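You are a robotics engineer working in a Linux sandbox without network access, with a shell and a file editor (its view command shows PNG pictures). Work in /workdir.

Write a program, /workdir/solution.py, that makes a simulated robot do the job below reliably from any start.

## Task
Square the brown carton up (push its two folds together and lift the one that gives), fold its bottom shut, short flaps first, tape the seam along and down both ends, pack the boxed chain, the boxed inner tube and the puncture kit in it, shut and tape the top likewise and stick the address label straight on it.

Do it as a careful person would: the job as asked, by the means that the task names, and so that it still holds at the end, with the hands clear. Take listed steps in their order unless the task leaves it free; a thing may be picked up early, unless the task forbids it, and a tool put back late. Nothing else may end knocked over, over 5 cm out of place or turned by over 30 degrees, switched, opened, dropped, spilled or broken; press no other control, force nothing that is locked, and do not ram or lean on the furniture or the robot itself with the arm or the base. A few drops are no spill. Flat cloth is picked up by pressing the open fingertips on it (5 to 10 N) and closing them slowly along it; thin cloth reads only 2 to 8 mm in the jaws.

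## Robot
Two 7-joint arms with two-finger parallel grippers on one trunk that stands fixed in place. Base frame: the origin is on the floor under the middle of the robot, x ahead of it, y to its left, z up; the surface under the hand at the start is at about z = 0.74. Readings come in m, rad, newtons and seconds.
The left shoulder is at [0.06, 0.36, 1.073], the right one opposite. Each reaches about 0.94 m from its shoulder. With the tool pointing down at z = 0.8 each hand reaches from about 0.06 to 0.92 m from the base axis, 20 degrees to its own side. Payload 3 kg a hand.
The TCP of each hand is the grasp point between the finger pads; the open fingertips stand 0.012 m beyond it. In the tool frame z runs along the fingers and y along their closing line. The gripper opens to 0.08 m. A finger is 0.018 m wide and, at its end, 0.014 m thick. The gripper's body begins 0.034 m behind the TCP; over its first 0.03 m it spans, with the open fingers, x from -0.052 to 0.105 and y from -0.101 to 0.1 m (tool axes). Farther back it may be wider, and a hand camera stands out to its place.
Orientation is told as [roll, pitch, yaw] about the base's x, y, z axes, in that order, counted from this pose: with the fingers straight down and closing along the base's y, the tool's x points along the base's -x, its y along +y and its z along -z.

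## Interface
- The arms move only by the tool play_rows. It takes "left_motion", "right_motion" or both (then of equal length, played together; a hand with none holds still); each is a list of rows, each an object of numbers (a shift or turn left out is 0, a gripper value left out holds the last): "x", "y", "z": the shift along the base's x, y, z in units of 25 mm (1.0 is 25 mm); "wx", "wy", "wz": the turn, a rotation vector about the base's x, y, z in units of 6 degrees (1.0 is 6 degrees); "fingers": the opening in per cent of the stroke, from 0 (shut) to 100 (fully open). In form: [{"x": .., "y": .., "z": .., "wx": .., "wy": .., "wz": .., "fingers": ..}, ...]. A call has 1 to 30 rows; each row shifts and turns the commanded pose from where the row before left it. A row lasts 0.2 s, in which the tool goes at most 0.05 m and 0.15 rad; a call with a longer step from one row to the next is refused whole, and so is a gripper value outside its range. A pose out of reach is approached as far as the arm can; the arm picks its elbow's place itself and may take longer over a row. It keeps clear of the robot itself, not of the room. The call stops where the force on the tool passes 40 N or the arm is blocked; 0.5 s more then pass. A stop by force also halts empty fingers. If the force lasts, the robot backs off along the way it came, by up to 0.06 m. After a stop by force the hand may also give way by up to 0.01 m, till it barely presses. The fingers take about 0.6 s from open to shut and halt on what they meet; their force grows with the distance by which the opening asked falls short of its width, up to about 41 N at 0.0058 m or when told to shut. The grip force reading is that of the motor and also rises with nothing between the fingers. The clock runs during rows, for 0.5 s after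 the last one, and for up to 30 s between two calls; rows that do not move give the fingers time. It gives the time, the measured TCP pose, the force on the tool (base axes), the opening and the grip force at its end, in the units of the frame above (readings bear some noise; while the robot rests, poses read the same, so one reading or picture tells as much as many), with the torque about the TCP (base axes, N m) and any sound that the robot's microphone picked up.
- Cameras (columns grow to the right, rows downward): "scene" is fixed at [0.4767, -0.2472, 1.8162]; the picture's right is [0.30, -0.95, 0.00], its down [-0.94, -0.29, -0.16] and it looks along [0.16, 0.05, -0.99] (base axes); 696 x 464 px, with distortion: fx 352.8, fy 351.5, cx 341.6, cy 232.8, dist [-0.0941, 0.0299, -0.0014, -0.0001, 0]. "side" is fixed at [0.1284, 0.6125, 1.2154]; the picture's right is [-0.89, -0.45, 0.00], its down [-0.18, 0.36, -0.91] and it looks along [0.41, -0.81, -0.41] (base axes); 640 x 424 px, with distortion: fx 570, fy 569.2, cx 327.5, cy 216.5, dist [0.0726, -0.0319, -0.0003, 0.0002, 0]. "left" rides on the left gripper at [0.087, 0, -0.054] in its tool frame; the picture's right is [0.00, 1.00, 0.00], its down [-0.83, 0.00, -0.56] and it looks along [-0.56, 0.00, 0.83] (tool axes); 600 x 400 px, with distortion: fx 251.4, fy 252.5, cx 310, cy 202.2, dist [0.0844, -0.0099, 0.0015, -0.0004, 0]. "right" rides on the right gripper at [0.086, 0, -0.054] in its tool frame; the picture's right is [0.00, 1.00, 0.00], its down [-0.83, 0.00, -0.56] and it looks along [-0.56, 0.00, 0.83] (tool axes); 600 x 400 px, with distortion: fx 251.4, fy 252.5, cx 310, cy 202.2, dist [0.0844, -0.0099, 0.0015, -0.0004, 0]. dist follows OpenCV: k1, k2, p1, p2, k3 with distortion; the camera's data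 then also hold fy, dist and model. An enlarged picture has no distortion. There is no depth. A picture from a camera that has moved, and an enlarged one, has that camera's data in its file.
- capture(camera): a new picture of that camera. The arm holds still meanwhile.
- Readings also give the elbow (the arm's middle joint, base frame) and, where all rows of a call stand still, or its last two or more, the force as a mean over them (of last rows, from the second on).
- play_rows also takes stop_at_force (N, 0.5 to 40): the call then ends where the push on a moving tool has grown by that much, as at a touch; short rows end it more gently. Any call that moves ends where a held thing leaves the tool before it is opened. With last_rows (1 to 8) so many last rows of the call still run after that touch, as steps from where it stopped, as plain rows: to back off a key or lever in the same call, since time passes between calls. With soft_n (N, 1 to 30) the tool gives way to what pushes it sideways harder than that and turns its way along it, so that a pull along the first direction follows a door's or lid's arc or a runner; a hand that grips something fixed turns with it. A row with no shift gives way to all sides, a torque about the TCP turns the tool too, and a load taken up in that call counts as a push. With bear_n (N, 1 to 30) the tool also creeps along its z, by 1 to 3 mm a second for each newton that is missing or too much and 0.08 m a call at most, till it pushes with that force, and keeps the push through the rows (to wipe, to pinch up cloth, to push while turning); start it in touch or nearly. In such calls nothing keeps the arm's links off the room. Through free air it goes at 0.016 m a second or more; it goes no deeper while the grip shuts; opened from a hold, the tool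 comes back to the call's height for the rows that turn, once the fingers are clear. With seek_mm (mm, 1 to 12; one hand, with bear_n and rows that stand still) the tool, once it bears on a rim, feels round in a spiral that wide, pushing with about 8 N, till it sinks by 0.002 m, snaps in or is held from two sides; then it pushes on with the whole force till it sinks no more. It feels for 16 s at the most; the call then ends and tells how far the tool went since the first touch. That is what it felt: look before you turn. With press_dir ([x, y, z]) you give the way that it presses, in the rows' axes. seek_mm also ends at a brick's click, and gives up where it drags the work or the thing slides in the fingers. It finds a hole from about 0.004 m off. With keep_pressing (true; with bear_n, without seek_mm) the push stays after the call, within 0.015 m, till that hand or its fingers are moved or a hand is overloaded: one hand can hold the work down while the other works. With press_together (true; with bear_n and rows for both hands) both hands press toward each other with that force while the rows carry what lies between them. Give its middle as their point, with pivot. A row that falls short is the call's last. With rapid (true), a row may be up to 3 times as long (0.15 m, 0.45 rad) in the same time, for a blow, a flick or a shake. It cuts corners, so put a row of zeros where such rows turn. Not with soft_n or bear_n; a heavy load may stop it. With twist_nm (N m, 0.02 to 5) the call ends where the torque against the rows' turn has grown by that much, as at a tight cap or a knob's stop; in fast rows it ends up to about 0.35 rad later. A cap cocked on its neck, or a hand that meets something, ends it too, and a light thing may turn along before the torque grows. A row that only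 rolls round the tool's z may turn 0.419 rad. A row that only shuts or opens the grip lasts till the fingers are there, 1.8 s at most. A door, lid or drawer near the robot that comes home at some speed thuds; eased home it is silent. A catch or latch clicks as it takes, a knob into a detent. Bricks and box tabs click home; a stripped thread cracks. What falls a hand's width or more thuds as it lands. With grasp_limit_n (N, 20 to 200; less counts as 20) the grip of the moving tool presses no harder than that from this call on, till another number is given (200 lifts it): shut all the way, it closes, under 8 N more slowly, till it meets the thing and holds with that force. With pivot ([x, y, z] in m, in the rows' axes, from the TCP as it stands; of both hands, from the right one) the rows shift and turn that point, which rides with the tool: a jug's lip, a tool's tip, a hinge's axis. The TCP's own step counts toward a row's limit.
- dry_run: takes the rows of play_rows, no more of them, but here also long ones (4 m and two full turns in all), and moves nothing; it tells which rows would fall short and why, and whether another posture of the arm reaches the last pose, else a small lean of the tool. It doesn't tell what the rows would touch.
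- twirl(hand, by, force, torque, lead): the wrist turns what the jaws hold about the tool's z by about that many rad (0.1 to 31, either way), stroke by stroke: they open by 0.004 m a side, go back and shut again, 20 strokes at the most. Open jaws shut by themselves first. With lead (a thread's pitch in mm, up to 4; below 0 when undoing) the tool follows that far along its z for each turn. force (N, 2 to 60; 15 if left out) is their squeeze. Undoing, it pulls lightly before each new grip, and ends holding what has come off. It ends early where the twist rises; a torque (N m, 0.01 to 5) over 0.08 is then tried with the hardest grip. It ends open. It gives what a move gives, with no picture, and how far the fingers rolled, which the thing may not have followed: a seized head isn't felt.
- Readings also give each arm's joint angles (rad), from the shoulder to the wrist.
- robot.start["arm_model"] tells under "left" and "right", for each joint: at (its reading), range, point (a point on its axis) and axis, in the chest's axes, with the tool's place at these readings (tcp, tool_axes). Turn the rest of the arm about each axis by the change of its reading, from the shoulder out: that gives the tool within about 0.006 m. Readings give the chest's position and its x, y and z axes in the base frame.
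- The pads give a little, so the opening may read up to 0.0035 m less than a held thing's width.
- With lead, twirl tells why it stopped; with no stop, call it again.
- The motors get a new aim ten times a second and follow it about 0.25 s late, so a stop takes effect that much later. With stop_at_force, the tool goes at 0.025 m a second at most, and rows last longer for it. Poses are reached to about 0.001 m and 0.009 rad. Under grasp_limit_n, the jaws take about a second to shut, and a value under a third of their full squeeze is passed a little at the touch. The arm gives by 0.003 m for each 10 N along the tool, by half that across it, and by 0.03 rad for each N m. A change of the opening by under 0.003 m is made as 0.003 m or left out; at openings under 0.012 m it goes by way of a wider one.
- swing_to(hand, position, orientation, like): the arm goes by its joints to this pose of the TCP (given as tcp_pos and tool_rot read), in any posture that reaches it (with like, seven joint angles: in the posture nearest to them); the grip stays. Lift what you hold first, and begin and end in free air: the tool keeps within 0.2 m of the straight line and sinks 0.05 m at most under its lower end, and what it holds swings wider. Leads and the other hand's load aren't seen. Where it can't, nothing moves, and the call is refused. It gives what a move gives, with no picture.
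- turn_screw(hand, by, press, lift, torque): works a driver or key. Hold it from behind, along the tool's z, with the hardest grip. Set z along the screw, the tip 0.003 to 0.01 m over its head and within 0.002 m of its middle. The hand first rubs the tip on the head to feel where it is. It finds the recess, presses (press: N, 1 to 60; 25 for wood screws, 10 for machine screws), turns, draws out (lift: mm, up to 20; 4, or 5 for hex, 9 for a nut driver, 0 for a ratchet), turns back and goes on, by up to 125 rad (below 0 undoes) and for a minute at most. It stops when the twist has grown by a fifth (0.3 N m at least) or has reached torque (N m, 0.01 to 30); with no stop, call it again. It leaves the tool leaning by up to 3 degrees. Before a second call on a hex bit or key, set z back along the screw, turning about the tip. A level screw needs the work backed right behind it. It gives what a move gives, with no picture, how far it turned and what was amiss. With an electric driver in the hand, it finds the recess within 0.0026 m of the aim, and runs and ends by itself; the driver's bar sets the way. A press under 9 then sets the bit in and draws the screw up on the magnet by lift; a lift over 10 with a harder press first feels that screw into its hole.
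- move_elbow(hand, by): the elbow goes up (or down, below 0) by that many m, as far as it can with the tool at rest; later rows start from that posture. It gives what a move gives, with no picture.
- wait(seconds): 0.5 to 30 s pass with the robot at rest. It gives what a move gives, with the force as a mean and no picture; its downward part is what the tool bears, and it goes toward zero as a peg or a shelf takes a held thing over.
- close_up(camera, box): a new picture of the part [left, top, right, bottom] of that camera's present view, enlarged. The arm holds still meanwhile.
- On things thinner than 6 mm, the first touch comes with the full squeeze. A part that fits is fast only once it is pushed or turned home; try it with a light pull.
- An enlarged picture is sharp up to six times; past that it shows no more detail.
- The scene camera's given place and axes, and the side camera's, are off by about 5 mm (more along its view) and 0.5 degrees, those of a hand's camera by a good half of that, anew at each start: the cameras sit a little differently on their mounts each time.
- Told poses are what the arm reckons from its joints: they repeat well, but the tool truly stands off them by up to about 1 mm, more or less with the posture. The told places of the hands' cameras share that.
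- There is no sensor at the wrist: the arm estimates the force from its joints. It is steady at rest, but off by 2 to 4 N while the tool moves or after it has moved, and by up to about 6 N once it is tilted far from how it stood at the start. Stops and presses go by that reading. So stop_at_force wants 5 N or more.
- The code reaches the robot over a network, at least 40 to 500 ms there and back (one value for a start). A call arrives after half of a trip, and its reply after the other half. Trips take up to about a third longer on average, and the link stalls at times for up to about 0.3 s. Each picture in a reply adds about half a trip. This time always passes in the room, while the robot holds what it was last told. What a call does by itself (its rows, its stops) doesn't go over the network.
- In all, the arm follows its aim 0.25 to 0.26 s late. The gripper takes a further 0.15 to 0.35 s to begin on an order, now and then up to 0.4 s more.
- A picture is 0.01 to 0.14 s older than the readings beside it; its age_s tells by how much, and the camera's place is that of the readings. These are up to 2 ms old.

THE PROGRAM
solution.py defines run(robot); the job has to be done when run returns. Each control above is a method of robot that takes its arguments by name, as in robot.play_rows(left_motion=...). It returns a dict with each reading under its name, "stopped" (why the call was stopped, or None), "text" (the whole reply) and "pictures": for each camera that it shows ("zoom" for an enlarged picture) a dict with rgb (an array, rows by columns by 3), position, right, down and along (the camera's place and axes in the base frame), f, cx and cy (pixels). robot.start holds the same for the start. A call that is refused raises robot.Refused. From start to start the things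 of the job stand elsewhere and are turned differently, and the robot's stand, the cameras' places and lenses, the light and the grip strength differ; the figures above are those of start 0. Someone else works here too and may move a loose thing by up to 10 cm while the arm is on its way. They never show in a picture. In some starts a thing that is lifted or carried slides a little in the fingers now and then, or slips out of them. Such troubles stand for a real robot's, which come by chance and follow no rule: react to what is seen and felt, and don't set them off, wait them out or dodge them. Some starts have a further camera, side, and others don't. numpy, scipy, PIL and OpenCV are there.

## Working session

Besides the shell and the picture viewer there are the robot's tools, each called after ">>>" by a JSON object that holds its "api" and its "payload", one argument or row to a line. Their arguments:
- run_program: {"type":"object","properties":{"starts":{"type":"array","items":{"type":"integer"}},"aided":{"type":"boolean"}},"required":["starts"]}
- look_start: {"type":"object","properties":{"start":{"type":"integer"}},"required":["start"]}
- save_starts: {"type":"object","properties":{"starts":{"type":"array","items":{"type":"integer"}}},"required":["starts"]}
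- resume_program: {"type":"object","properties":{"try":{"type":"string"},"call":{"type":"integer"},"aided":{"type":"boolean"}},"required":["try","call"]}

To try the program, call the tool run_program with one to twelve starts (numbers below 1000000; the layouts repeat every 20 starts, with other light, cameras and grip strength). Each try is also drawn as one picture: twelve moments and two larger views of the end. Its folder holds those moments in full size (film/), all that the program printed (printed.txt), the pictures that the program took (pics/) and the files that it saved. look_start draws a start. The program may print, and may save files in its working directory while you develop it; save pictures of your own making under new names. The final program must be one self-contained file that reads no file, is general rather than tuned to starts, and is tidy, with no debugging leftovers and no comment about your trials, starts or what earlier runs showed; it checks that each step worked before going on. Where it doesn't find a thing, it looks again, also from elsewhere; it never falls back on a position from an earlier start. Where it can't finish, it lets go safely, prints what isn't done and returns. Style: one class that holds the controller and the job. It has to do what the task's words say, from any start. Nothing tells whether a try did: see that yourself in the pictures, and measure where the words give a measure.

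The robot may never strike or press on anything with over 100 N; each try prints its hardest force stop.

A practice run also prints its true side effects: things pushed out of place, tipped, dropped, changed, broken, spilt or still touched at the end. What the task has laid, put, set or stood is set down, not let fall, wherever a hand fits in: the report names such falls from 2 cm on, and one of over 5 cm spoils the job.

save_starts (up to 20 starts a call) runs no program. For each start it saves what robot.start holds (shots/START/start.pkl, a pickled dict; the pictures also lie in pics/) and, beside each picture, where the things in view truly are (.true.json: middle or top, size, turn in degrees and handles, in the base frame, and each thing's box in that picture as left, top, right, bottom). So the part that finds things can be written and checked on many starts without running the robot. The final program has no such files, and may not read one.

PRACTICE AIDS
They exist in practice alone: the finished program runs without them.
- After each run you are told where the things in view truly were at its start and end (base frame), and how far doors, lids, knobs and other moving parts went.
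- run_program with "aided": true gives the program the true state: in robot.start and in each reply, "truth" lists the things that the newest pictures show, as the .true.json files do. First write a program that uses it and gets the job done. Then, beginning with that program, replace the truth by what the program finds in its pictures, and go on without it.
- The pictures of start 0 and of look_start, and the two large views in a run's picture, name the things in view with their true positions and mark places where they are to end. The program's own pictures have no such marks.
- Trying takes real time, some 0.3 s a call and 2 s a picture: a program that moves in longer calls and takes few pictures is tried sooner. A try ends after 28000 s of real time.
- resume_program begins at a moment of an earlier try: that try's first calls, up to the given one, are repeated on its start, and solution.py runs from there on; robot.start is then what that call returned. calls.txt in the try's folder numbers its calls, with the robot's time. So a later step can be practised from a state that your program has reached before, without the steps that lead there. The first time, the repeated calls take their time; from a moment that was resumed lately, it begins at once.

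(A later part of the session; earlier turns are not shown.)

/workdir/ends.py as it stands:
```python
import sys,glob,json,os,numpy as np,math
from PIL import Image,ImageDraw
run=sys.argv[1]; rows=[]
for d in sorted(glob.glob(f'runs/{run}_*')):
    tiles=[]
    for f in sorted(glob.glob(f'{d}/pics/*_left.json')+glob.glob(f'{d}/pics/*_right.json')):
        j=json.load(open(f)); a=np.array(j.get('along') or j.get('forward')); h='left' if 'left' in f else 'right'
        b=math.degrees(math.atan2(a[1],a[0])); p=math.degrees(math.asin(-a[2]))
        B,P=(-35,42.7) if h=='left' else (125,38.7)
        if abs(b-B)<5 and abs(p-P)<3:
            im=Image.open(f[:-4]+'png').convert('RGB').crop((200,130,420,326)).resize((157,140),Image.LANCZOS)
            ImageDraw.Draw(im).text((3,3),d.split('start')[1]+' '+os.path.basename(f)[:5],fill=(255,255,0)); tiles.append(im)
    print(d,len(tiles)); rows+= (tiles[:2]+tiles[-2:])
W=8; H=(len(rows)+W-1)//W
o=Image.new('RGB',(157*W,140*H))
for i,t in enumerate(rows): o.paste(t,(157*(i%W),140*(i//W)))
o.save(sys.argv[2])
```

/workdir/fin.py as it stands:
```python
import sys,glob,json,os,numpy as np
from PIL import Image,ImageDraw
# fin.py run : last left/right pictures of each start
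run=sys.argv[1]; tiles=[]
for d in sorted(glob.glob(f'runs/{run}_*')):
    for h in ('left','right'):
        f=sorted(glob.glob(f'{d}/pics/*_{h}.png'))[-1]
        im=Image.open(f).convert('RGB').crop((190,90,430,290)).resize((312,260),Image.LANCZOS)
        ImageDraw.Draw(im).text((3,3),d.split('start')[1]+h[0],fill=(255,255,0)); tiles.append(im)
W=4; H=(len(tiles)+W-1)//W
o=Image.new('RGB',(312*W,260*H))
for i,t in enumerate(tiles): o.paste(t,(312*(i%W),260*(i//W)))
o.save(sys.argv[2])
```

>>> {"api": "run_program", "payload": {
  "starts": [510,511,512,513,514,515,516,517,518,519]
}}

```text
start 510: the program ran to its end; ended at 1019 s after 387 calls; force stops 0; side effects: none; picture: runs/105_start510/film.png
truly, at the start (base frame, m): brown carton middle [0.633, -0.061, 0.742], turned -70.0 degrees; boxed chain middle [0.592, 0.245, 0.757], turned 1.0 degrees; brown carton inside top [0.596, -0.074, 0.819], turned -70.0 degrees; boxed inner tube middle [0.591, 0.325, 0.766], turned 1.0 degrees; puncture kit middle [0.594, 0.165, 0.756], turned 1.0 degrees; address label middle [0.797, -0.349, 0.815], turned -97.0 degrees; brown carton back bottom flap middle [0.605, -0.23, 0.751], turned to 0.3 degrees (shut 90.0, open 0.0); brown carton right bottom flap middle [0.621, -0.262, 0.744], turned to -0.0 degrees (shut 90.0, open 0.0); brown carton back wall middle [0.684, -0.202, 0.751], turned to 178.0 degrees (shut 90.0, open 0.0); order tray middle [0.592, 0.245, 0.747], turned -89.0 degrees; brown carton right wall middle [0.696, -0.235, 0.744], turned to 2.0 degrees (shut 90.0, open 0.0); brown carton front bottom flap middle [0.554, -0.089, 0.742], turned to 0.0 degrees (shut 90.0, open 0.0); brown carton back top flap middle [0.763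, -0.173, 0.751], turned to 0.0 degrees (shut 90.0, open 0.0); brown carton right top flap middle [0.771, -0.208, 0.744], turned to -0.0 degrees (shut 90.0, open 0.0); brown carton left bottom flap middle [0.546, -0.055, 0.749], turned to 0.0 degrees (shut 90.0, open 0.0); brown carton left wall middle [0.621, -0.028, 0.749], turned to 2.0 degrees (shut 90.0, open 0.0)
truly, at the end (base frame, m): brown carton middle [0.643, -0.064, 0.787], turned -22.0 degrees; boxed chain middle [0.557, -0.116, 0.76], turned -112.0 degrees; brown carton inside top [0.615, -0.135, 0.748], turned -22.0 degrees; boxed inner tube middle [0.617, -0.138, 0.766], turned -112.0 degrees; puncture kit middle [0.622, -0.137, 0.8], turned -112.0 degrees; address label middle [0.602, -0.171, 0.835], turned -111.0 degrees; red tape gun middle [0.601, -0.487, 0.769], turned -102.0 degrees; order tray middle [0.592, 0.245, 0.747], turned -89.0 degrees
truly, parts that move: brown carton back bottom flap turns from 90 (shut) to 0 (open) degrees: 0.3 at the start, -1.9 to 90.3 on the way, 90 at the end; brown carton right bottom flap turns from 90 (shut) to 0 (open) degrees: -0 at the start, -0 to 151.8 on the way, 89.7 at the end; brown carton back wall turns from 90 (shut) to 0 (open) degrees: 178 at the start, 45.1 to 178 on the way, 91.7 at the end; brown carton right wall turns from 90 (shut) to 0 (open) degrees: 2 at the start, 2 to 134.9 on the way, 88.3 at the end; brown carton front bottom flap turns from 90 (shut) to 0 (open) degrees: 0 at the start, 0 to 90.3 on the way, 90 at the end; brown carton back top flap turns from 90 (shut) to 0 (open) degrees: 0 at the start, -131.2 to 90.3 on the way, 90.2 at the end; brown carton right top flap turns from 90 (shut) to 0 (open) degrees: -0 at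 the start, -0 to 132.8 on the way, 90 at the end; brown carton left bottom flap turns from 90 (shut) to 0 (open) degrees: 0 at the start, 0 to 148.2 on the way, 89.7 at the end
The carton is packed, taped and labelled.

start 511: the program ran to its end; ended at 990 s after 374 calls; force stops 0; side effects: none; picture: runs/105_start511/film.png
truly, at the start (base frame, m): brown carton middle [0.583, -0.038, 0.742], turned -109.0 degrees; boxed chain middle [0.551, 0.284, 0.757], turned 5.0 degrees; brown carton inside top [0.545, -0.025, 0.818], turned -109.0 degrees; boxed inner tube middle [0.544, 0.363, 0.766], turned 5.0 degrees; puncture kit middle [0.558, 0.204, 0.756], turned 5.0 degrees; address label middle [0.775, -0.292, 0.815], turned -81.0 degrees; order tray middle [0.551, 0.284, 0.747], turned -85.0 degrees; brown carton back wall middle [0.535, -0.18, 0.751], turned to 178.0 degrees (shut 90.0, open 0.0); brown carton back bottom flap middle [0.455, -0.153, 0.751], turned to 0.0 degrees (shut 90.0, open 0.0); brown carton right bottom flap middle [0.448, -0.188, 0.744], turned to -0.0 degrees (shut 90.0, open 0.0); brown carton back top flap middle [0.614, -0.207, 0.751], turned to 0.0 degrees (shut 90.0, open 0.0); brown carton front bottom flap middle [0.503, -0.011, 0.742], turned to 0.0 degrees (shut 90.0, open 0.0); brown carton left wall middle [0.594, -0.005, 0.748], turned to 2.0 degrees (shut 90.0, open 0.0); brown carton front top flap middle [0.662, -0.065, 0.742], turned to 0.0 degrees (shut 90.0, open 0.0); brown carton left bottom flap middle [0.518, 0.021, 0.748], turned to 0.0 degrees (shut 90.0, open 0.0); folded orange t-shirt middle [0.809, 0.357, 0.771], turned -89.0 degrees
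truly, at the end (base frame, m): brown carton middle [0.63, -0.031, 0.787], turned -10.0 degrees; boxed chain middle [0.554, -0.096, 0.76], turned -101.0 degrees; brown carton inside top [0.617, -0.106, 0.748], turned -10.0 degrees; boxed inner tube middle [0.62, -0.104, 0.766], turned -101.0 degrees; puncture kit middle [0.621, -0.105, 0.8], turned -101.0 degrees; address label middle [0.611, -0.142, 0.835], turned -99.0 degrees; red tape gun middle [0.532, -0.477, 0.769], turned -90.0 degrees; order tray middle [0.551, 0.284, 0.747], turned -85.0 degrees
truly, parts that move: brown carton back wall turns from 90 (shut) to 0 (open) degrees: 178 at the start, 45 to 178 on the way, 91.4 at the end; brown carton back bottom flap turns from 90 (shut) to 0 (open) degrees: 0 at the start, -2 to 90.3 on the way, 90 at the end; brown carton right bottom flap turns from 90 (shut) to 0 (open) degrees: -0 at the start, -0 to 149.1 on the way, 89.7 at the end; brown carton back top flap turns from 90 (shut) to 0 (open) degrees: 0 at the start, -132.1 to 90.3 on the way, 90.2 at the end; brown carton front bottom flap turns from 90 (shut) to 0 (open) degrees: 0 at the start, 0 to 90.3 on the way, 90 at the end; brown carton left wall turns from 90 (shut) to 0 (open) degrees: 2 at the start, 2 to 135 on the way, 88.6 at the end; brown carton front top flap turns from 90 (shut) to 0 (open) degrees: 0 at the start, -132.7 to 90.3 on the way, 90.2 at the end; brown carton left bottom flap turns from 90 (shut) to 0 (open) degrees: 0 at the start, 0 to 149.9 on the way, 89.7 at the end
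The carton is packed, taped and labelled.

start 512: the program ran to its end; ended at 1051 s after 423 calls; force stops 0; side effects: none; picture: runs/105_start512/film.png
truly, at the start (base frame, m): brown carton middle [0.471, -0.118, 0.742], turned -86.0 degrees; boxed chain middle [0.448, 0.166, 0.757], turned -8.0 degrees; brown carton inside top [0.431, -0.121, 0.818], turned -86.0 degrees; boxed inner tube middle [0.459, 0.245, 0.766], turned -8.0 degrees; puncture kit middle [0.437, 0.087, 0.756], turned -8.0 degrees; address label middle [0.669, -0.346, 0.815], turned -93.0 degrees; folded orange t-shirt middle [0.71, 0.257, 0.771], turned -89.0 degrees; brown carton back top flap middle [0.564, -0.262, 0.751], turned to 0.0 degrees (shut 90.0, open 0.0); brown carton right top flap middle [0.562, -0.298, 0.744], turned to -0.0 degrees (shut 90.0, open 0.0); order tray middle [0.448, 0.166, 0.747], turned -98.0 degrees; label feeder middle [0.695, -0.348, 0.777], turned -93.0 degrees; brown carton back wall middle [0.48, -0.268, 0.751], turned to 178.0 degrees (shut 90.0, open 0.0); folded orange t-shirt middle [0.718, 0.262, 0.75], turned -91.0 degrees; brown carton right wall middle [0.482, -0.303, 0.744], turned to 2.0 degrees (shut 90.0, open 0.0); brown carton back bottom flap middle [0.396, -0.273, 0.751], turned to 0.0 degrees (shut 90.0, open 0.0); brown carton front top flap middle [0.554, -0.113, 0.742], turned to 0.0 degrees (shut 90.0, open 0.0)
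truly, at the end (base frame, m): brown carton middle [0.622, -0.082, 0.787], turned -30.0 degrees; boxed chain middle [0.532, -0.12, 0.76], turned -122.0 degrees; brown carton inside top [0.584, -0.148, 0.748], turned -30.0 degrees; boxed inner tube middle [0.59, -0.148, 0.766], turned -120.0 degrees; puncture kit middle [0.588, -0.15, 0.8], turned -120.0 degrees; address label middle [0.564, -0.179, 0.835], turned -120.0 degrees; red tape gun middle [0.416, -0.566, 0.769], turned -97.0 degrees; order tray middle [0.448, 0.166, 0.747], turned -98.0 degrees
truly, parts that move: brown carton back top flap turns from 90 (shut) to 0 (open) degrees: 0 at the start, -133.1 to 90.3 on the way, 90.2 at the end; brown carton right top flap turns from 90 (shut) to 0 (open) degrees: -0 at the start, -0.5 to 133.7 on the way, 90 at the end; brown carton back wall turns from 90 (shut) to 0 (open) degrees: 178 at the start, 45.1 to 178 on the way, 91.6 at the end; brown carton right wall turns from 90 (shut) to 0 (open) degrees: 2 at the start, 2 to 134.9 on the way, 88.4 at the end; brown carton back bottom flap turns from 90 (shut) to 0 (open) degrees: 0 at the start, -2 to 90.3 on the way, 90 at the end; brown carton front top flap turns from 90 (shut) to 0 (open) degrees: 0 at the start, -130.6 to 90.3 on the way, 90.3 at the end; brown carton left top flap turns from 90 (shut) to 0 (open) degrees: 0 at the start, -0.2 to 128.4 on the way, 90 at the end; brown carton right bottom flap turns from 90 (shut) to 0 (open) degrees: -0 at the start, -0 to 150.5 on the way, 89.7 at the end
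The carton is packed, taped and labelled.

start 513: the program ran to its end; ended at 1102 s after 396 calls; force stops 0; side effects: none; picture: runs/105_start513/film.png
truly, at the start (base frame, m): brown carton middle [0.564, -0.147, 0.742], turned -89.0 degrees; boxed chain middle [0.539, 0.123, 0.757], turned -9.0 degrees; brown carton inside top [0.524, -0.148, 0.818], turned -89.0 degrees; boxed inner tube middle [0.551, 0.202, 0.766], turned -9.0 degrees; puncture kit middle [0.527, 0.044, 0.756], turned -9.0 degrees; address label middle [0.774, -0.429, 0.815], turned -81.0 degrees; brown carton back bottom flap middle [0.483, -0.298, 0.751], turned to 0.0 degrees (shut 90.0, open 0.0); brown carton back wall middle [0.567, -0.297, 0.751], turned to 178.0 degrees (shut 90.0, open 0.0); brown carton front bottom flap middle [0.48, -0.148, 0.742], turned to 0.0 degrees (shut 90.0, open 0.0); order tray middle [0.539, 0.123, 0.747], turned -99.0 degrees; brown carton left bottom flap middle [0.483, -0.113, 0.748], turned to 0.0 degrees (shut 90.0, open 0.0); brown carton left wall middle [0.563, -0.112, 0.748], turned to 2.0 degrees (shut 90.0, open 0.0); brown carton back top flap middle [0.65, -0.295, 0.751], turned to 0.0 degrees (shut 90.0, open 0.0); brown carton front top flap middle [0.647, -0.145, 0.742], turned to 0.0 degrees (shut 90.0, open 0.0); brown carton left top flap middle [0.643, -0.11, 0.748], turned to 0.0 degrees (shut 90.0, open 0.0); folded orange t-shirt middle [0.81, 0.207, 0.771], turned -89.0 degrees
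truly, at the end (base frame, m): brown carton middle [0.669, -0.155, 0.787], turned -22.0 degrees; boxed chain middle [0.578, -0.204, 0.76], turned 69.0 degrees; brown carton inside top [0.641, -0.226, 0.748], turned -22.0 degrees; boxed inner tube middle [0.64, -0.227, 0.766], turned 69.0 degrees; puncture kit middle [0.641, -0.227, 0.8], turned 69.0 degrees; address label middle [0.628, -0.259, 0.835], turned -112.0 degrees; red tape gun middle [0.539, -0.609, 0.769], turned -76.0 degrees
truly, parts that move: brown carton back bottom flap turns from 90 (shut) to 0 (open) degrees: 0 at the start, -1.9 to 90.4 on the way, 90 at the end; brown carton back wall turns from 90 (shut) to 0 (open) degrees: 178 at the start, 45 to 178 on the way, 91.5 at the end; brown carton front bottom flap turns from 90 (shut) to 0 (open) degrees: 0 at the start, 0 to 90.2 on the way, 90 at the end; brown carton left bottom flap turns from 90 (shut) to 0 (open) degrees: 0 at the start, 0 to 146.7 on the way, 89.7 at the end; brown carton left wall turns from 90 (shut) to 0 (open) degrees: 2 at the start, 2 to 135 on the way, 88.5 at the end; brown carton back top flap turns from 90 (shut) to 0 (open) degrees: 0 at the start, -131.7 to 90.3 on the way, 90.2 at the end; brown carton front top flap turns from 90 (shut) to 0 (open) degrees: 0 at the start, -130.6 to 90.3 on the way, 90.3 at the end; brown carton left top flap turns from 90 (shut) to 0 (open) degrees: 0 at the start, -0.4 to 128 on the way, 90 at the end
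The carton is packed, taped and labelled.

start 514: the program ran to its end; ended at 973 s after 407 calls; force stops 0; side effects: none; picture: runs/105_start514/film.png
truly, at the start (base frame, m): brown carton middle [0.569, -0.099, 0.742], turned -86.0 degrees; boxed chain middle [0.553, 0.209, 0.757], turned 4.0 degrees; brown carton inside top [0.53, -0.102, 0.819], turned -86.0 degrees; boxed inner tube middle [0.547, 0.289, 0.766], turned 4.0 degrees; puncture kit middle [0.56, 0.129, 0.756], turned 4.0 degrees; address label middle [0.744, -0.305, 0.815], turned -98.0 degrees; order tray middle [0.553, 0.209, 0.747], turned -86.0 degrees; brown carton back wall middle [0.579, -0.249, 0.751], turned to 178.0 degrees (shut 90.0, open 0.0); brown carton back bottom flap middle [0.495, -0.254, 0.751], turned to 0.0 degrees (shut 90.0, open 0.0); brown carton right bottom flap middle [0.501, -0.289, 0.744], turned to -0.0 degrees (shut 90.0, open 0.0); brown carton right wall middle [0.581, -0.284, 0.744], turned to 2.0 degrees (shut 90.0, open 0.0); brown carton back top flap middle [0.663, -0.244, 0.751], turned to 0.0 degrees (shut 90.0, open 0.0); brown carton right top flap middle [0.661, -0.279, 0.744], turned to 0.0 degrees (shut 90.0, open 0.0); brown carton left wall middle [0.567, -0.064, 0.749], turned to 2.0 degrees (shut 90.0, open 0.0); brown carton left top flap middle [0.647, -0.059, 0.749], turned to 0.0 degrees (shut 90.0, open 0.0); label feeder middle [0.769, -0.309, 0.777], turned -98.0 degrees
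truly, at the end (base frame, m): brown carton middle [0.622, 0.01, 0.787], turned -8.0 degrees; boxed chain middle [0.55, -0.056, 0.76], turned -98.0 degrees; brown carton inside top [0.612, -0.066, 0.748], turned -8.0 degrees; boxed inner tube middle [0.618, -0.064, 0.766], turned -98.0 degrees; puncture kit middle [0.616, -0.066, 0.8], turned -98.0 degrees; address label middle [0.606, -0.1, 0.835], turned -97.0 degrees; red tape gun middle [0.541, -0.519, 0.769], turned -99.0 degrees; order tray middle [0.553, 0.209, 0.747], turned -86.0 degrees
truly, parts that move: brown carton back wall turns from 90 (shut) to 0 (open) degrees: 178 at the start, 45 to 178 on the way, 91.7 at the end; brown carton back bottom flap turns from 90 (shut) to 0 (open) degrees: 0 at the start, -1.9 to 90.3 on the way, 90 at the end; brown carton right bottom flap turns from 90 (shut) to 0 (open) degrees: -0 at the start, -0 to 150.2 on the way, 89.7 at the end; brown carton right wall turns from 90 (shut) to 0 (open) degrees: 2 at the start, 2 to 135 on the way, 88.3 at the end; brown carton back top flap turns from 90 (shut) to 0 (open) degrees: 0 at the start, -132.6 to 90.3 on the way, 90.2 at the end; brown carton right top flap turns from 90 (shut) to 0 (open) degrees: 0 at the start, -0.1 to 133.2 on the way, 90 at the end; brown carton left wall turns from 90 (shut) to 0 (open) degrees: 2 at the start, 2 to 135 on the way, 88.3 at the end; brown carton left top flap turns from 90 (shut) to 0 (open) degrees: 0 at the start, -0.2 to 129.5 on the way, 90 at the end
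The carton is packed, taped and labelled.

start 515: the program ran to its end; ended at 1094 s after 442 calls; force stops 0; side effects: none; picture: runs/105_start515/film.png
truly, at the start (base frame, m): brown carton middle [0.56, -0.155, 0.742], turned -90.0 degrees; boxed chain middle [0.555, 0.12, 0.757], turned 0.0 degrees; brown carton inside top [0.52, -0.155, 0.818], turned -90.0 degrees; boxed inner tube middle [0.555, 0.2, 0.766], turned 0.0 degrees; puncture kit middle [0.555, 0.04, 0.756], turned 0.0 degrees; address label middle [0.754, -0.43, 0.815], turned -90.0 degrees; order tray middle [0.555, 0.12, 0.747], turned -90.0 degrees; brown carton back wall middle [0.56, -0.305, 0.751], turned to 178.0 degrees (shut 90.0, open 0.0); brown carton right wall middle [0.56, -0.34, 0.744], turned to 2.0 degrees (shut 90.0, open 0.0); brown carton back top flap middle [0.644, -0.305, 0.751], turned to 0.0 degrees (shut 90.0, open 0.0); brown carton right top flap middle [0.64, -0.34, 0.744], turned to -0.0 degrees (shut 90.0, open 0.0); folded orange t-shirt middle [0.81, 0.207, 0.771], turned -89.0 degrees; brown carton right bottom flap middle [0.48, -0.34, 0.744], turned to -0.0 degrees (shut 90.0, open 0.0); brown carton back bottom flap middle [0.476, -0.305, 0.751], turned to 0.0 degrees (shut 90.0, open 0.0); label feeder middle [0.78, -0.43, 0.777], turned -90.0 degrees; folded orange t-shirt middle [0.818, 0.212, 0.75], turned -91.0 degrees
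truly, at the end (base frame, m): brown carton middle [0.644, -0.058, 0.787], turned -4.0 degrees; boxed chain middle [0.572, -0.127, 0.76], turned 85.0 degrees; brown carton inside top [0.639, -0.134, 0.748], turned -4.0 degrees; boxed inner tube middle [0.642, -0.134, 0.766], turned -96.0 degrees; puncture kit middle [0.642, -0.135, 0.8], turned 86.0 degrees; address label middle [0.638, -0.169, 0.836], turned -94.0 degrees; red tape gun middle [0.534, -0.613, 0.769], turned -91.0 degrees
truly, parts that move: brown carton back wall turns from 90 (shut) to 0 (open) degrees: 178 at the start, 45 to 178 on the way, 91.6 at the end; brown carton right wall turns from 90 (shut) to 0 (open) degrees: 2 at the start, 2 to 135 on the way, 88.4 at the end; brown carton back top flap turns from 90 (shut) to 0 (open) degrees: 0 at the start, -131.7 to 90.3 on the way, 90.2 at the end; brown carton right top flap turns from 90 (shut) to 0 (open) degrees: -0 at the start, -0.3 to 133 on the way, 90 at the end; brown carton right bottom flap turns from 90 (shut) to 0 (open) degrees: -0 at the start, -0 to 150.2 on the way, 89.7 at the end; brown carton back bottom flap turns from 90 (shut) to 0 (open) degrees: 0 at the start, -1.9 to 90.3 on the way, 90 at the end; brown carton left wall turns from 90 (shut) to 0 (open) degrees: 2 at the start, 2 to 135 on the way, 88.4 at the end; brown carton left bottom flap turns from 90 (shut) to 0 (open) degrees: 0 at the start, 0 to 148.9 on the way, 89.7 at the end
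The carton is packed, taped and labelled.

start 516: the program ran to its end; ended at 869 s after 358 calls; force stops 0; side effects: none; picture: runs/105_start516/film.png
truly, at the start (base frame, m): brown carton middle [0.466, -0.153, 0.742], turned -86.0 degrees; boxed chain middle [0.478, 0.116, 0.757], turned -2.0 degrees; brown carton inside top [0.427, -0.155, 0.818], turned -86.0 degrees; boxed inner tube middle [0.48, 0.196, 0.766], turned -2.0 degrees; puncture kit middle [0.475, 0.036, 0.756], turned -2.0 degrees; address label middle [0.699, -0.442, 0.815], turned -70.0 degrees; order tray middle [0.478, 0.116, 0.747], turned -92.0 degrees; folded orange t-shirt middle [0.76, 0.207, 0.771], turned -89.0 degrees; folded orange t-shirt middle [0.768, 0.212, 0.75], turned -91.0 degrees; brown carton back wall middle [0.477, -0.302, 0.751], turned to 178.0 degrees (shut 90.0, open 0.0); brown carton right wall middle [0.479, -0.337, 0.744], turned to 2.0 degrees (shut 90.0, open 0.0); brown carton back bottom flap middle [0.393, -0.308, 0.751], turned to 0.0 degrees (shut 90.0, open 0.0); brown carton right bottom flap middle [0.399, -0.343, 0.744], turned to -0.0 degrees (shut 90.0, open 0.0); brown carton back top flap middle [0.56, -0.296, 0.751], turned to 0.0 degrees (shut 90.0, open 0.0); brown carton right top flap middle [0.559, -0.332, 0.744], turned to -0.0 degrees (shut 90.0, open 0.0); brown carton left top flap middle [0.544, -0.112, 0.748], turned to 0.0 degrees (shut 90.0, open 0.0)
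truly, at the end (base frame, m): brown carton middle [0.667, -0.092, 0.787], turned -26.0 degrees; boxed chain middle [0.579, -0.134, 0.76], turned 63.0 degrees; brown carton inside top [0.634, -0.162, 0.748], turned -26.0 degrees; boxed inner tube middle [0.638, -0.163, 0.766], turned -117.0 degrees; puncture kit middle [0.636, -0.162, 0.8], turned -116.0 degrees; address label middle [0.619, -0.192, 0.835], turned -116.0 degrees; red tape gun middle [0.477, -0.622, 0.769], turned -109.0 degrees; order tray middle [0.478, 0.116, 0.747], turned -92.0 degrees
truly, parts that move: brown carton back wall turns from 90 (shut) to 0 (open) degrees: 178 at the start, 45 to 178 on the way, 91.2 at the end; brown carton right wall turns from 90 (shut) to 0 (open) degrees: 2 at the start, 2 to 135 on the way, 88.8 at the end; brown carton back bottom flap turns from 90 (shut) to 0 (open) degrees: 0 at the start, -1.9 to 90.3 on the way, 90 at the end; brown carton right bottom flap turns from 90 (shut) to 0 (open) degrees: -0 at the start, -0 to 150.5 on the way, 89.7 at the end; brown carton back top flap turns from 90 (shut) to 0 (open) degrees: 0 at the start, -131.3 to 90.3 on the way, 90.2 at the end; brown carton right top flap turns from 90 (shut) to 0 (open) degrees: -0 at the start, -0.3 to 129.1 on the way, 90 at the end; brown carton left top flap turns from 90 (shut) to 0 (open) degrees: 0 at the start, 0 to 131.4 on the way, 90 at the end; brown carton front top flap turns from 90 (shut) to 0 (open) degrees: 0 at the start, -132.4 to 90.3 on the way, 90.3 at the end
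The carton is packed, taped and labelled.

start 517: the program ran to its end; ended at 850 s after 370 calls; force stops 0; side effects: none; picture: runs/105_start517/film.png
truly, at the start (base frame, m): brown carton middle [0.673, -0.154, 0.742], turned -85.0 degrees; boxed chain middle [0.64, 0.183, 0.757], turned 1.0 degrees; brown carton inside top [0.633, -0.158, 0.818], turned -85.0 degrees; boxed inner tube middle [0.638, 0.263, 0.766], turned 1.0 degrees; puncture kit middle [0.642, 0.103, 0.756], turned 1.0 degrees; address label middle [0.84, -0.352, 0.815], turned -84.0 degrees; order tray middle [0.64, 0.183, 0.747], turned -89.0 degrees; brown carton back bottom flap middle [0.602, -0.311, 0.751], turned to 0.0 degrees (shut 90.0, open 0.0); brown carton back wall middle [0.686, -0.303, 0.751], turned to 178.0 degrees (shut 90.0, open 0.0); brown carton right bottom flap middle [0.609, -0.345, 0.744], turned to -0.0 degrees (shut 90.0, open 0.0); brown carton back top flap middle [0.769, -0.296, 0.751], turned to 0.0 degrees (shut 90.0, open 0.0); brown carton front bottom flap middle [0.589, -0.162, 0.742], turned to 0.0 degrees (shut 90.0, open 0.0); brown carton left bottom flap middle [0.59, -0.126, 0.748], turned to 0.0 degrees (shut 90.0, open 0.0); brown carton left wall middle [0.669, -0.119, 0.748], turned to 2.0 degrees (shut 90.0, open 0.0); brown carton front top flap middle [0.756, -0.147, 0.742], turned to 0.0 degrees (shut 90.0, open 0.0); brown carton left top flap middle [0.749, -0.112, 0.748], turned to 0.0 degrees (shut 90.0, open 0.0)
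truly, at the end (base frame, m): brown carton middle [0.65, -0.127, 0.787], turned -14.0 degrees; boxed chain middle [0.571, -0.187, 0.76], turned -105.0 degrees; brown carton inside top [0.631, -0.201, 0.748], turned -14.0 degrees; boxed inner tube middle [0.635, -0.201, 0.766], turned -104.0 degrees; puncture kit middle [0.635, -0.206, 0.8], turned -104.0 degrees; address label middle [0.623, -0.238, 0.835], turned -105.0 degrees; red tape gun middle [0.632, -0.579, 0.769], turned -87.0 degrees
truly, parts that move: brown carton back bottom flap turns from 90 (shut) to 0 (open) degrees: 0 at the start, -1.9 to 90.3 on the way, 90 at the end; brown carton back wall turns from 90 (shut) to 0 (open) degrees: 178 at the start, 45 to 178 on the way, 91.3 at the end; brown carton right bottom flap turns from 90 (shut) to 0 (open) degrees: -0 at the start, -0 to 150.6 on the way, 89.7 at the end; brown carton back top flap turns from 90 (shut) to 0 (open) degrees: 0 at the start, -131.3 to 90.1 on the way, 90 at the end; brown carton front bottom flap turns from 90 (shut) to 0 (open) degrees: 0 at the start, 0 to 90.3 on the way, 90 at the end; brown carton left bottom flap turns from 90 (shut) to 0 (open) degrees: 0 at the start, 0 to 146.8 on the way, 89.7 at the end; brown carton left wall turns from 90 (shut) to 0 (open) degrees: 2 at the start, 2 to 135 on the way, 88.7 at the end; brown carton front top flap turns from 90 (shut) to 0 (open) degrees: 0 at the start, -130.8 to 90.3 on the way, 90.3 at the end
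The carton is packed, taped and labelled.

start 518: the program ran to its end; ended at 864 s after 369 calls; force stops 0; side effects: none; picture: runs/105_start518/film.png
truly, at the start (base frame, m): brown carton middle [0.52, -0.026, 0.742], turned -85.0 degrees; boxed chain middle [0.49, 0.268, 0.757], turned 9.0 degrees; brown carton inside top [0.48, -0.029, 0.818], turned -85.0 degrees; boxed inner tube middle [0.478, 0.347, 0.766], turned 9.0 degrees; puncture kit middle [0.502, 0.189, 0.756], turned 9.0 degrees; address label middle [0.716, -0.259, 0.815], turned -114.0 degrees; brown carton back wall middle [0.533, -0.175, 0.751], turned to 178.0 degrees (shut 90.0, open 0.0); brown carton right wall middle [0.536, -0.21, 0.744], turned to 2.0 degrees (shut 90.0, open 0.0); brown carton back top flap middle [0.616, -0.168, 0.751], turned to 0.0 degrees (shut 90.0, open 0.0); brown carton right top flap middle [0.615, -0.203, 0.744], turned to -0.0 degrees (shut 90.0, open 0.0); brown carton back bottom flap middle [0.449, -0.182, 0.751], turned to 0.0 degrees (shut 90.0, open 0.0); brown carton right bottom flap middle [0.456, -0.217, 0.744], turned to -0.0 degrees (shut 90.0, open 0.0); label feeder middle [0.739, -0.27, 0.777], turned -114.0 degrees; order tray middle [0.49, 0.268, 0.747], turned -81.0 degrees; brown carton front top flap middle [0.603, -0.018, 0.742], turned to 0.0 degrees (shut 90.0, open 0.0); brown carton left wall middle [0.517, 0.009, 0.748], turned to 2.0 degrees (shut 90.0, open 0.0)
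truly, at the end (base frame, m): brown carton middle [0.683, 0.019, 0.787], turned -26.0 degrees; boxed chain middle [0.59, -0.023, 0.76], turned -117.0 degrees; brown carton inside top [0.649, -0.05, 0.748], turned -26.0 degrees; boxed inner tube middle [0.653, -0.051, 0.766], turned -117.0 degrees; puncture kit middle [0.652, -0.051, 0.8], turned -116.0 degrees; address label middle [0.632, -0.084, 0.835], turned -117.0 degrees; red tape gun middle [0.472, -0.458, 0.769], turned -102.0 degrees; order tray middle [0.49, 0.268, 0.747], turned -81.0 degrees
truly, parts that move: brown carton back wall turns from 90 (shut) to 0 (open) degrees: 178 at the start, 45 to 178 on the way, 91.6 at the end; brown carton right wall turns from 90 (shut) to 0 (open) degrees: 2 at the start, 2 to 135 on the way, 88.4 at the end; brown carton back top flap turns from 90 (shut) to 0 (open) degrees: 0 at the start, -130.7 to 90.3 on the way, 90.2 at the end; brown carton right top flap turns from 90 (shut) to 0 (open) degrees: -0 at the start, -0.6 to 131.4 on the way, 90 at the end; brown carton back bottom flap turns from 90 (shut) to 0 (open) degrees: 0 at the start, -1.9 to 90.3 on the way, 90 at the end; brown carton right bottom flap turns from 90 (shut) to 0 (open) degrees: -0 at the start, -0 to 150 on the way, 89.7 at the end; brown carton front top flap turns from 90 (shut) to 0 (open) degrees: 0 at the start, -130.5 to 90.3 on the way, 90.3 at the end; brown carton left wall turns from 90 (shut) to 0 (open) degrees: 2 at the start, 2 to 135 on the way, 88.4 at the end
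The carton is packed, taped and labelled.

start 519: the program ran to its end; ended at 869 s after 357 calls; force stops 0; side effects: none; picture: runs/105_start519/film.png
truly, at the start (base frame, m): brown carton middle [0.612, -0.005, 0.742], turned -67.0 degrees; boxed chain middle [0.577, 0.29, 0.757], turned -5.0 degrees; brown carton inside top [0.576, -0.021, 0.818], turned -67.0 degrees; boxed inner tube middle [0.584, 0.37, 0.766], turned -5.0 degrees; puncture kit middle [0.57, 0.211, 0.756], turned -5.0 degrees; address label middle [0.825, -0.304, 0.815], turned -80.0 degrees; brown carton back wall middle [0.671, -0.143, 0.751], turned to 178.0 degrees (shut 90.0, open 0.0); brown carton right wall middle [0.685, -0.176, 0.744], turned to 2.0 degrees (shut 90.0, open 0.0); brown carton back bottom flap middle [0.594, -0.176, 0.751], turned to 0.0 degrees (shut 90.0, open 0.0); brown carton right bottom flap middle [0.611, -0.207, 0.744], turned to -0.0 degrees (shut 90.0, open 0.0); brown carton back top flap middle [0.748, -0.111, 0.751], turned to 0.0 degrees (shut 90.0, open 0.0); order tray middle [0.577, 0.29, 0.747], turned -95.0 degrees; label feeder middle [0.85, -0.3, 0.777], turned -80.0 degrees; brown carton front bottom flap middle [0.535, -0.038, 0.742], turned to 0.0 degrees (shut 90.0, open 0.0); brown carton front top flap middle [0.689, 0.027, 0.742], turned to 0.0 degrees (shut 90.0, open 0.0); brown carton left wall middle [0.598, 0.027, 0.748], turned to 2.0 degrees (shut 90.0, open 0.0)
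truly, at the end (base frame, m): brown carton middle [0.636, -0.023, 0.787], turned -11.0 degrees; boxed chain middle [0.561, -0.089, 0.76], turned -102.0 degrees; brown carton inside top [0.621, -0.098, 0.748], turned -11.0 degrees; boxed inner tube middle [0.623, -0.1, 0.766], turned -102.0 degrees; puncture kit middle [0.626, -0.099, 0.8], turned -102.0 degrees; address label middle [0.616, -0.134, 0.835], turned -100.0 degrees; red tape gun middle [0.553, -0.461, 0.769], turned -85.0 degrees; order tray middle [0.577, 0.29, 0.747], turned -95.0 degrees
truly, parts that move: brown carton back wall turns from 90 (shut) to 0 (open) degrees: 178 at the start, 45 to 178 on the way, 91.6 at the end; brown carton right wall turns from 90 (shut) to 0 (open) degrees: 2 at the start, 2 to 135 on the way, 88.4 at the end; brown carton back bottom flap turns from 90 (shut) to 0 (open) degrees: 0 at the start, -1.9 to 90.3 on the way, 90 at the end; brown carton right bottom flap turns from 90 (shut) to 0 (open) degrees: -0 at the start, -0 to 149.9 on the way, 89.7 at the end; brown carton back top flap turns from 90 (shut) to 0 (open) degrees: 0 at the start, -131 to 90.3 on the way, 90.1 at the end; brown carton front bottom flap turns from 90 (shut) to 0 (open) degrees: 0 at the start, 0 to 90.3 on the way, 90 at the end; brown carton front top flap turns from 90 (shut) to 0 (open) degrees: 0 at the start, -131.7 to 90.3 on the way, 90.3 at the end; brown carton left wall turns from 90 (shut) to 0 (open) degrees: 2 at the start, 2 to 135 on the way, 88.4 at the end
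The carton is packed, taped and labelled.
```

```bash
cd /workdir; cmp solution.py /tmp/final_105.py && echo same; timeout 40 python3 fin.py 105 v/a.png; timeout 40 python3 ends.py 105 v/b.png; ls -la v/a.png v/b.png
```

```text
same
runs/105_start510 4
runs/105_start511 4
runs/105_start512 6
runs/105_start513 4
runs/105_start514 4
runs/105_start515 8
runs/105_start516 4
runs/105_start517 4
runs/105_start518 4
runs/105_start519 4
-rw-r--r-- 1 agent agent 2095478 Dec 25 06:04 v/a.png
-rw-r--r-- 1 agent agent 1343072 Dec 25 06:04 v/b.png
```

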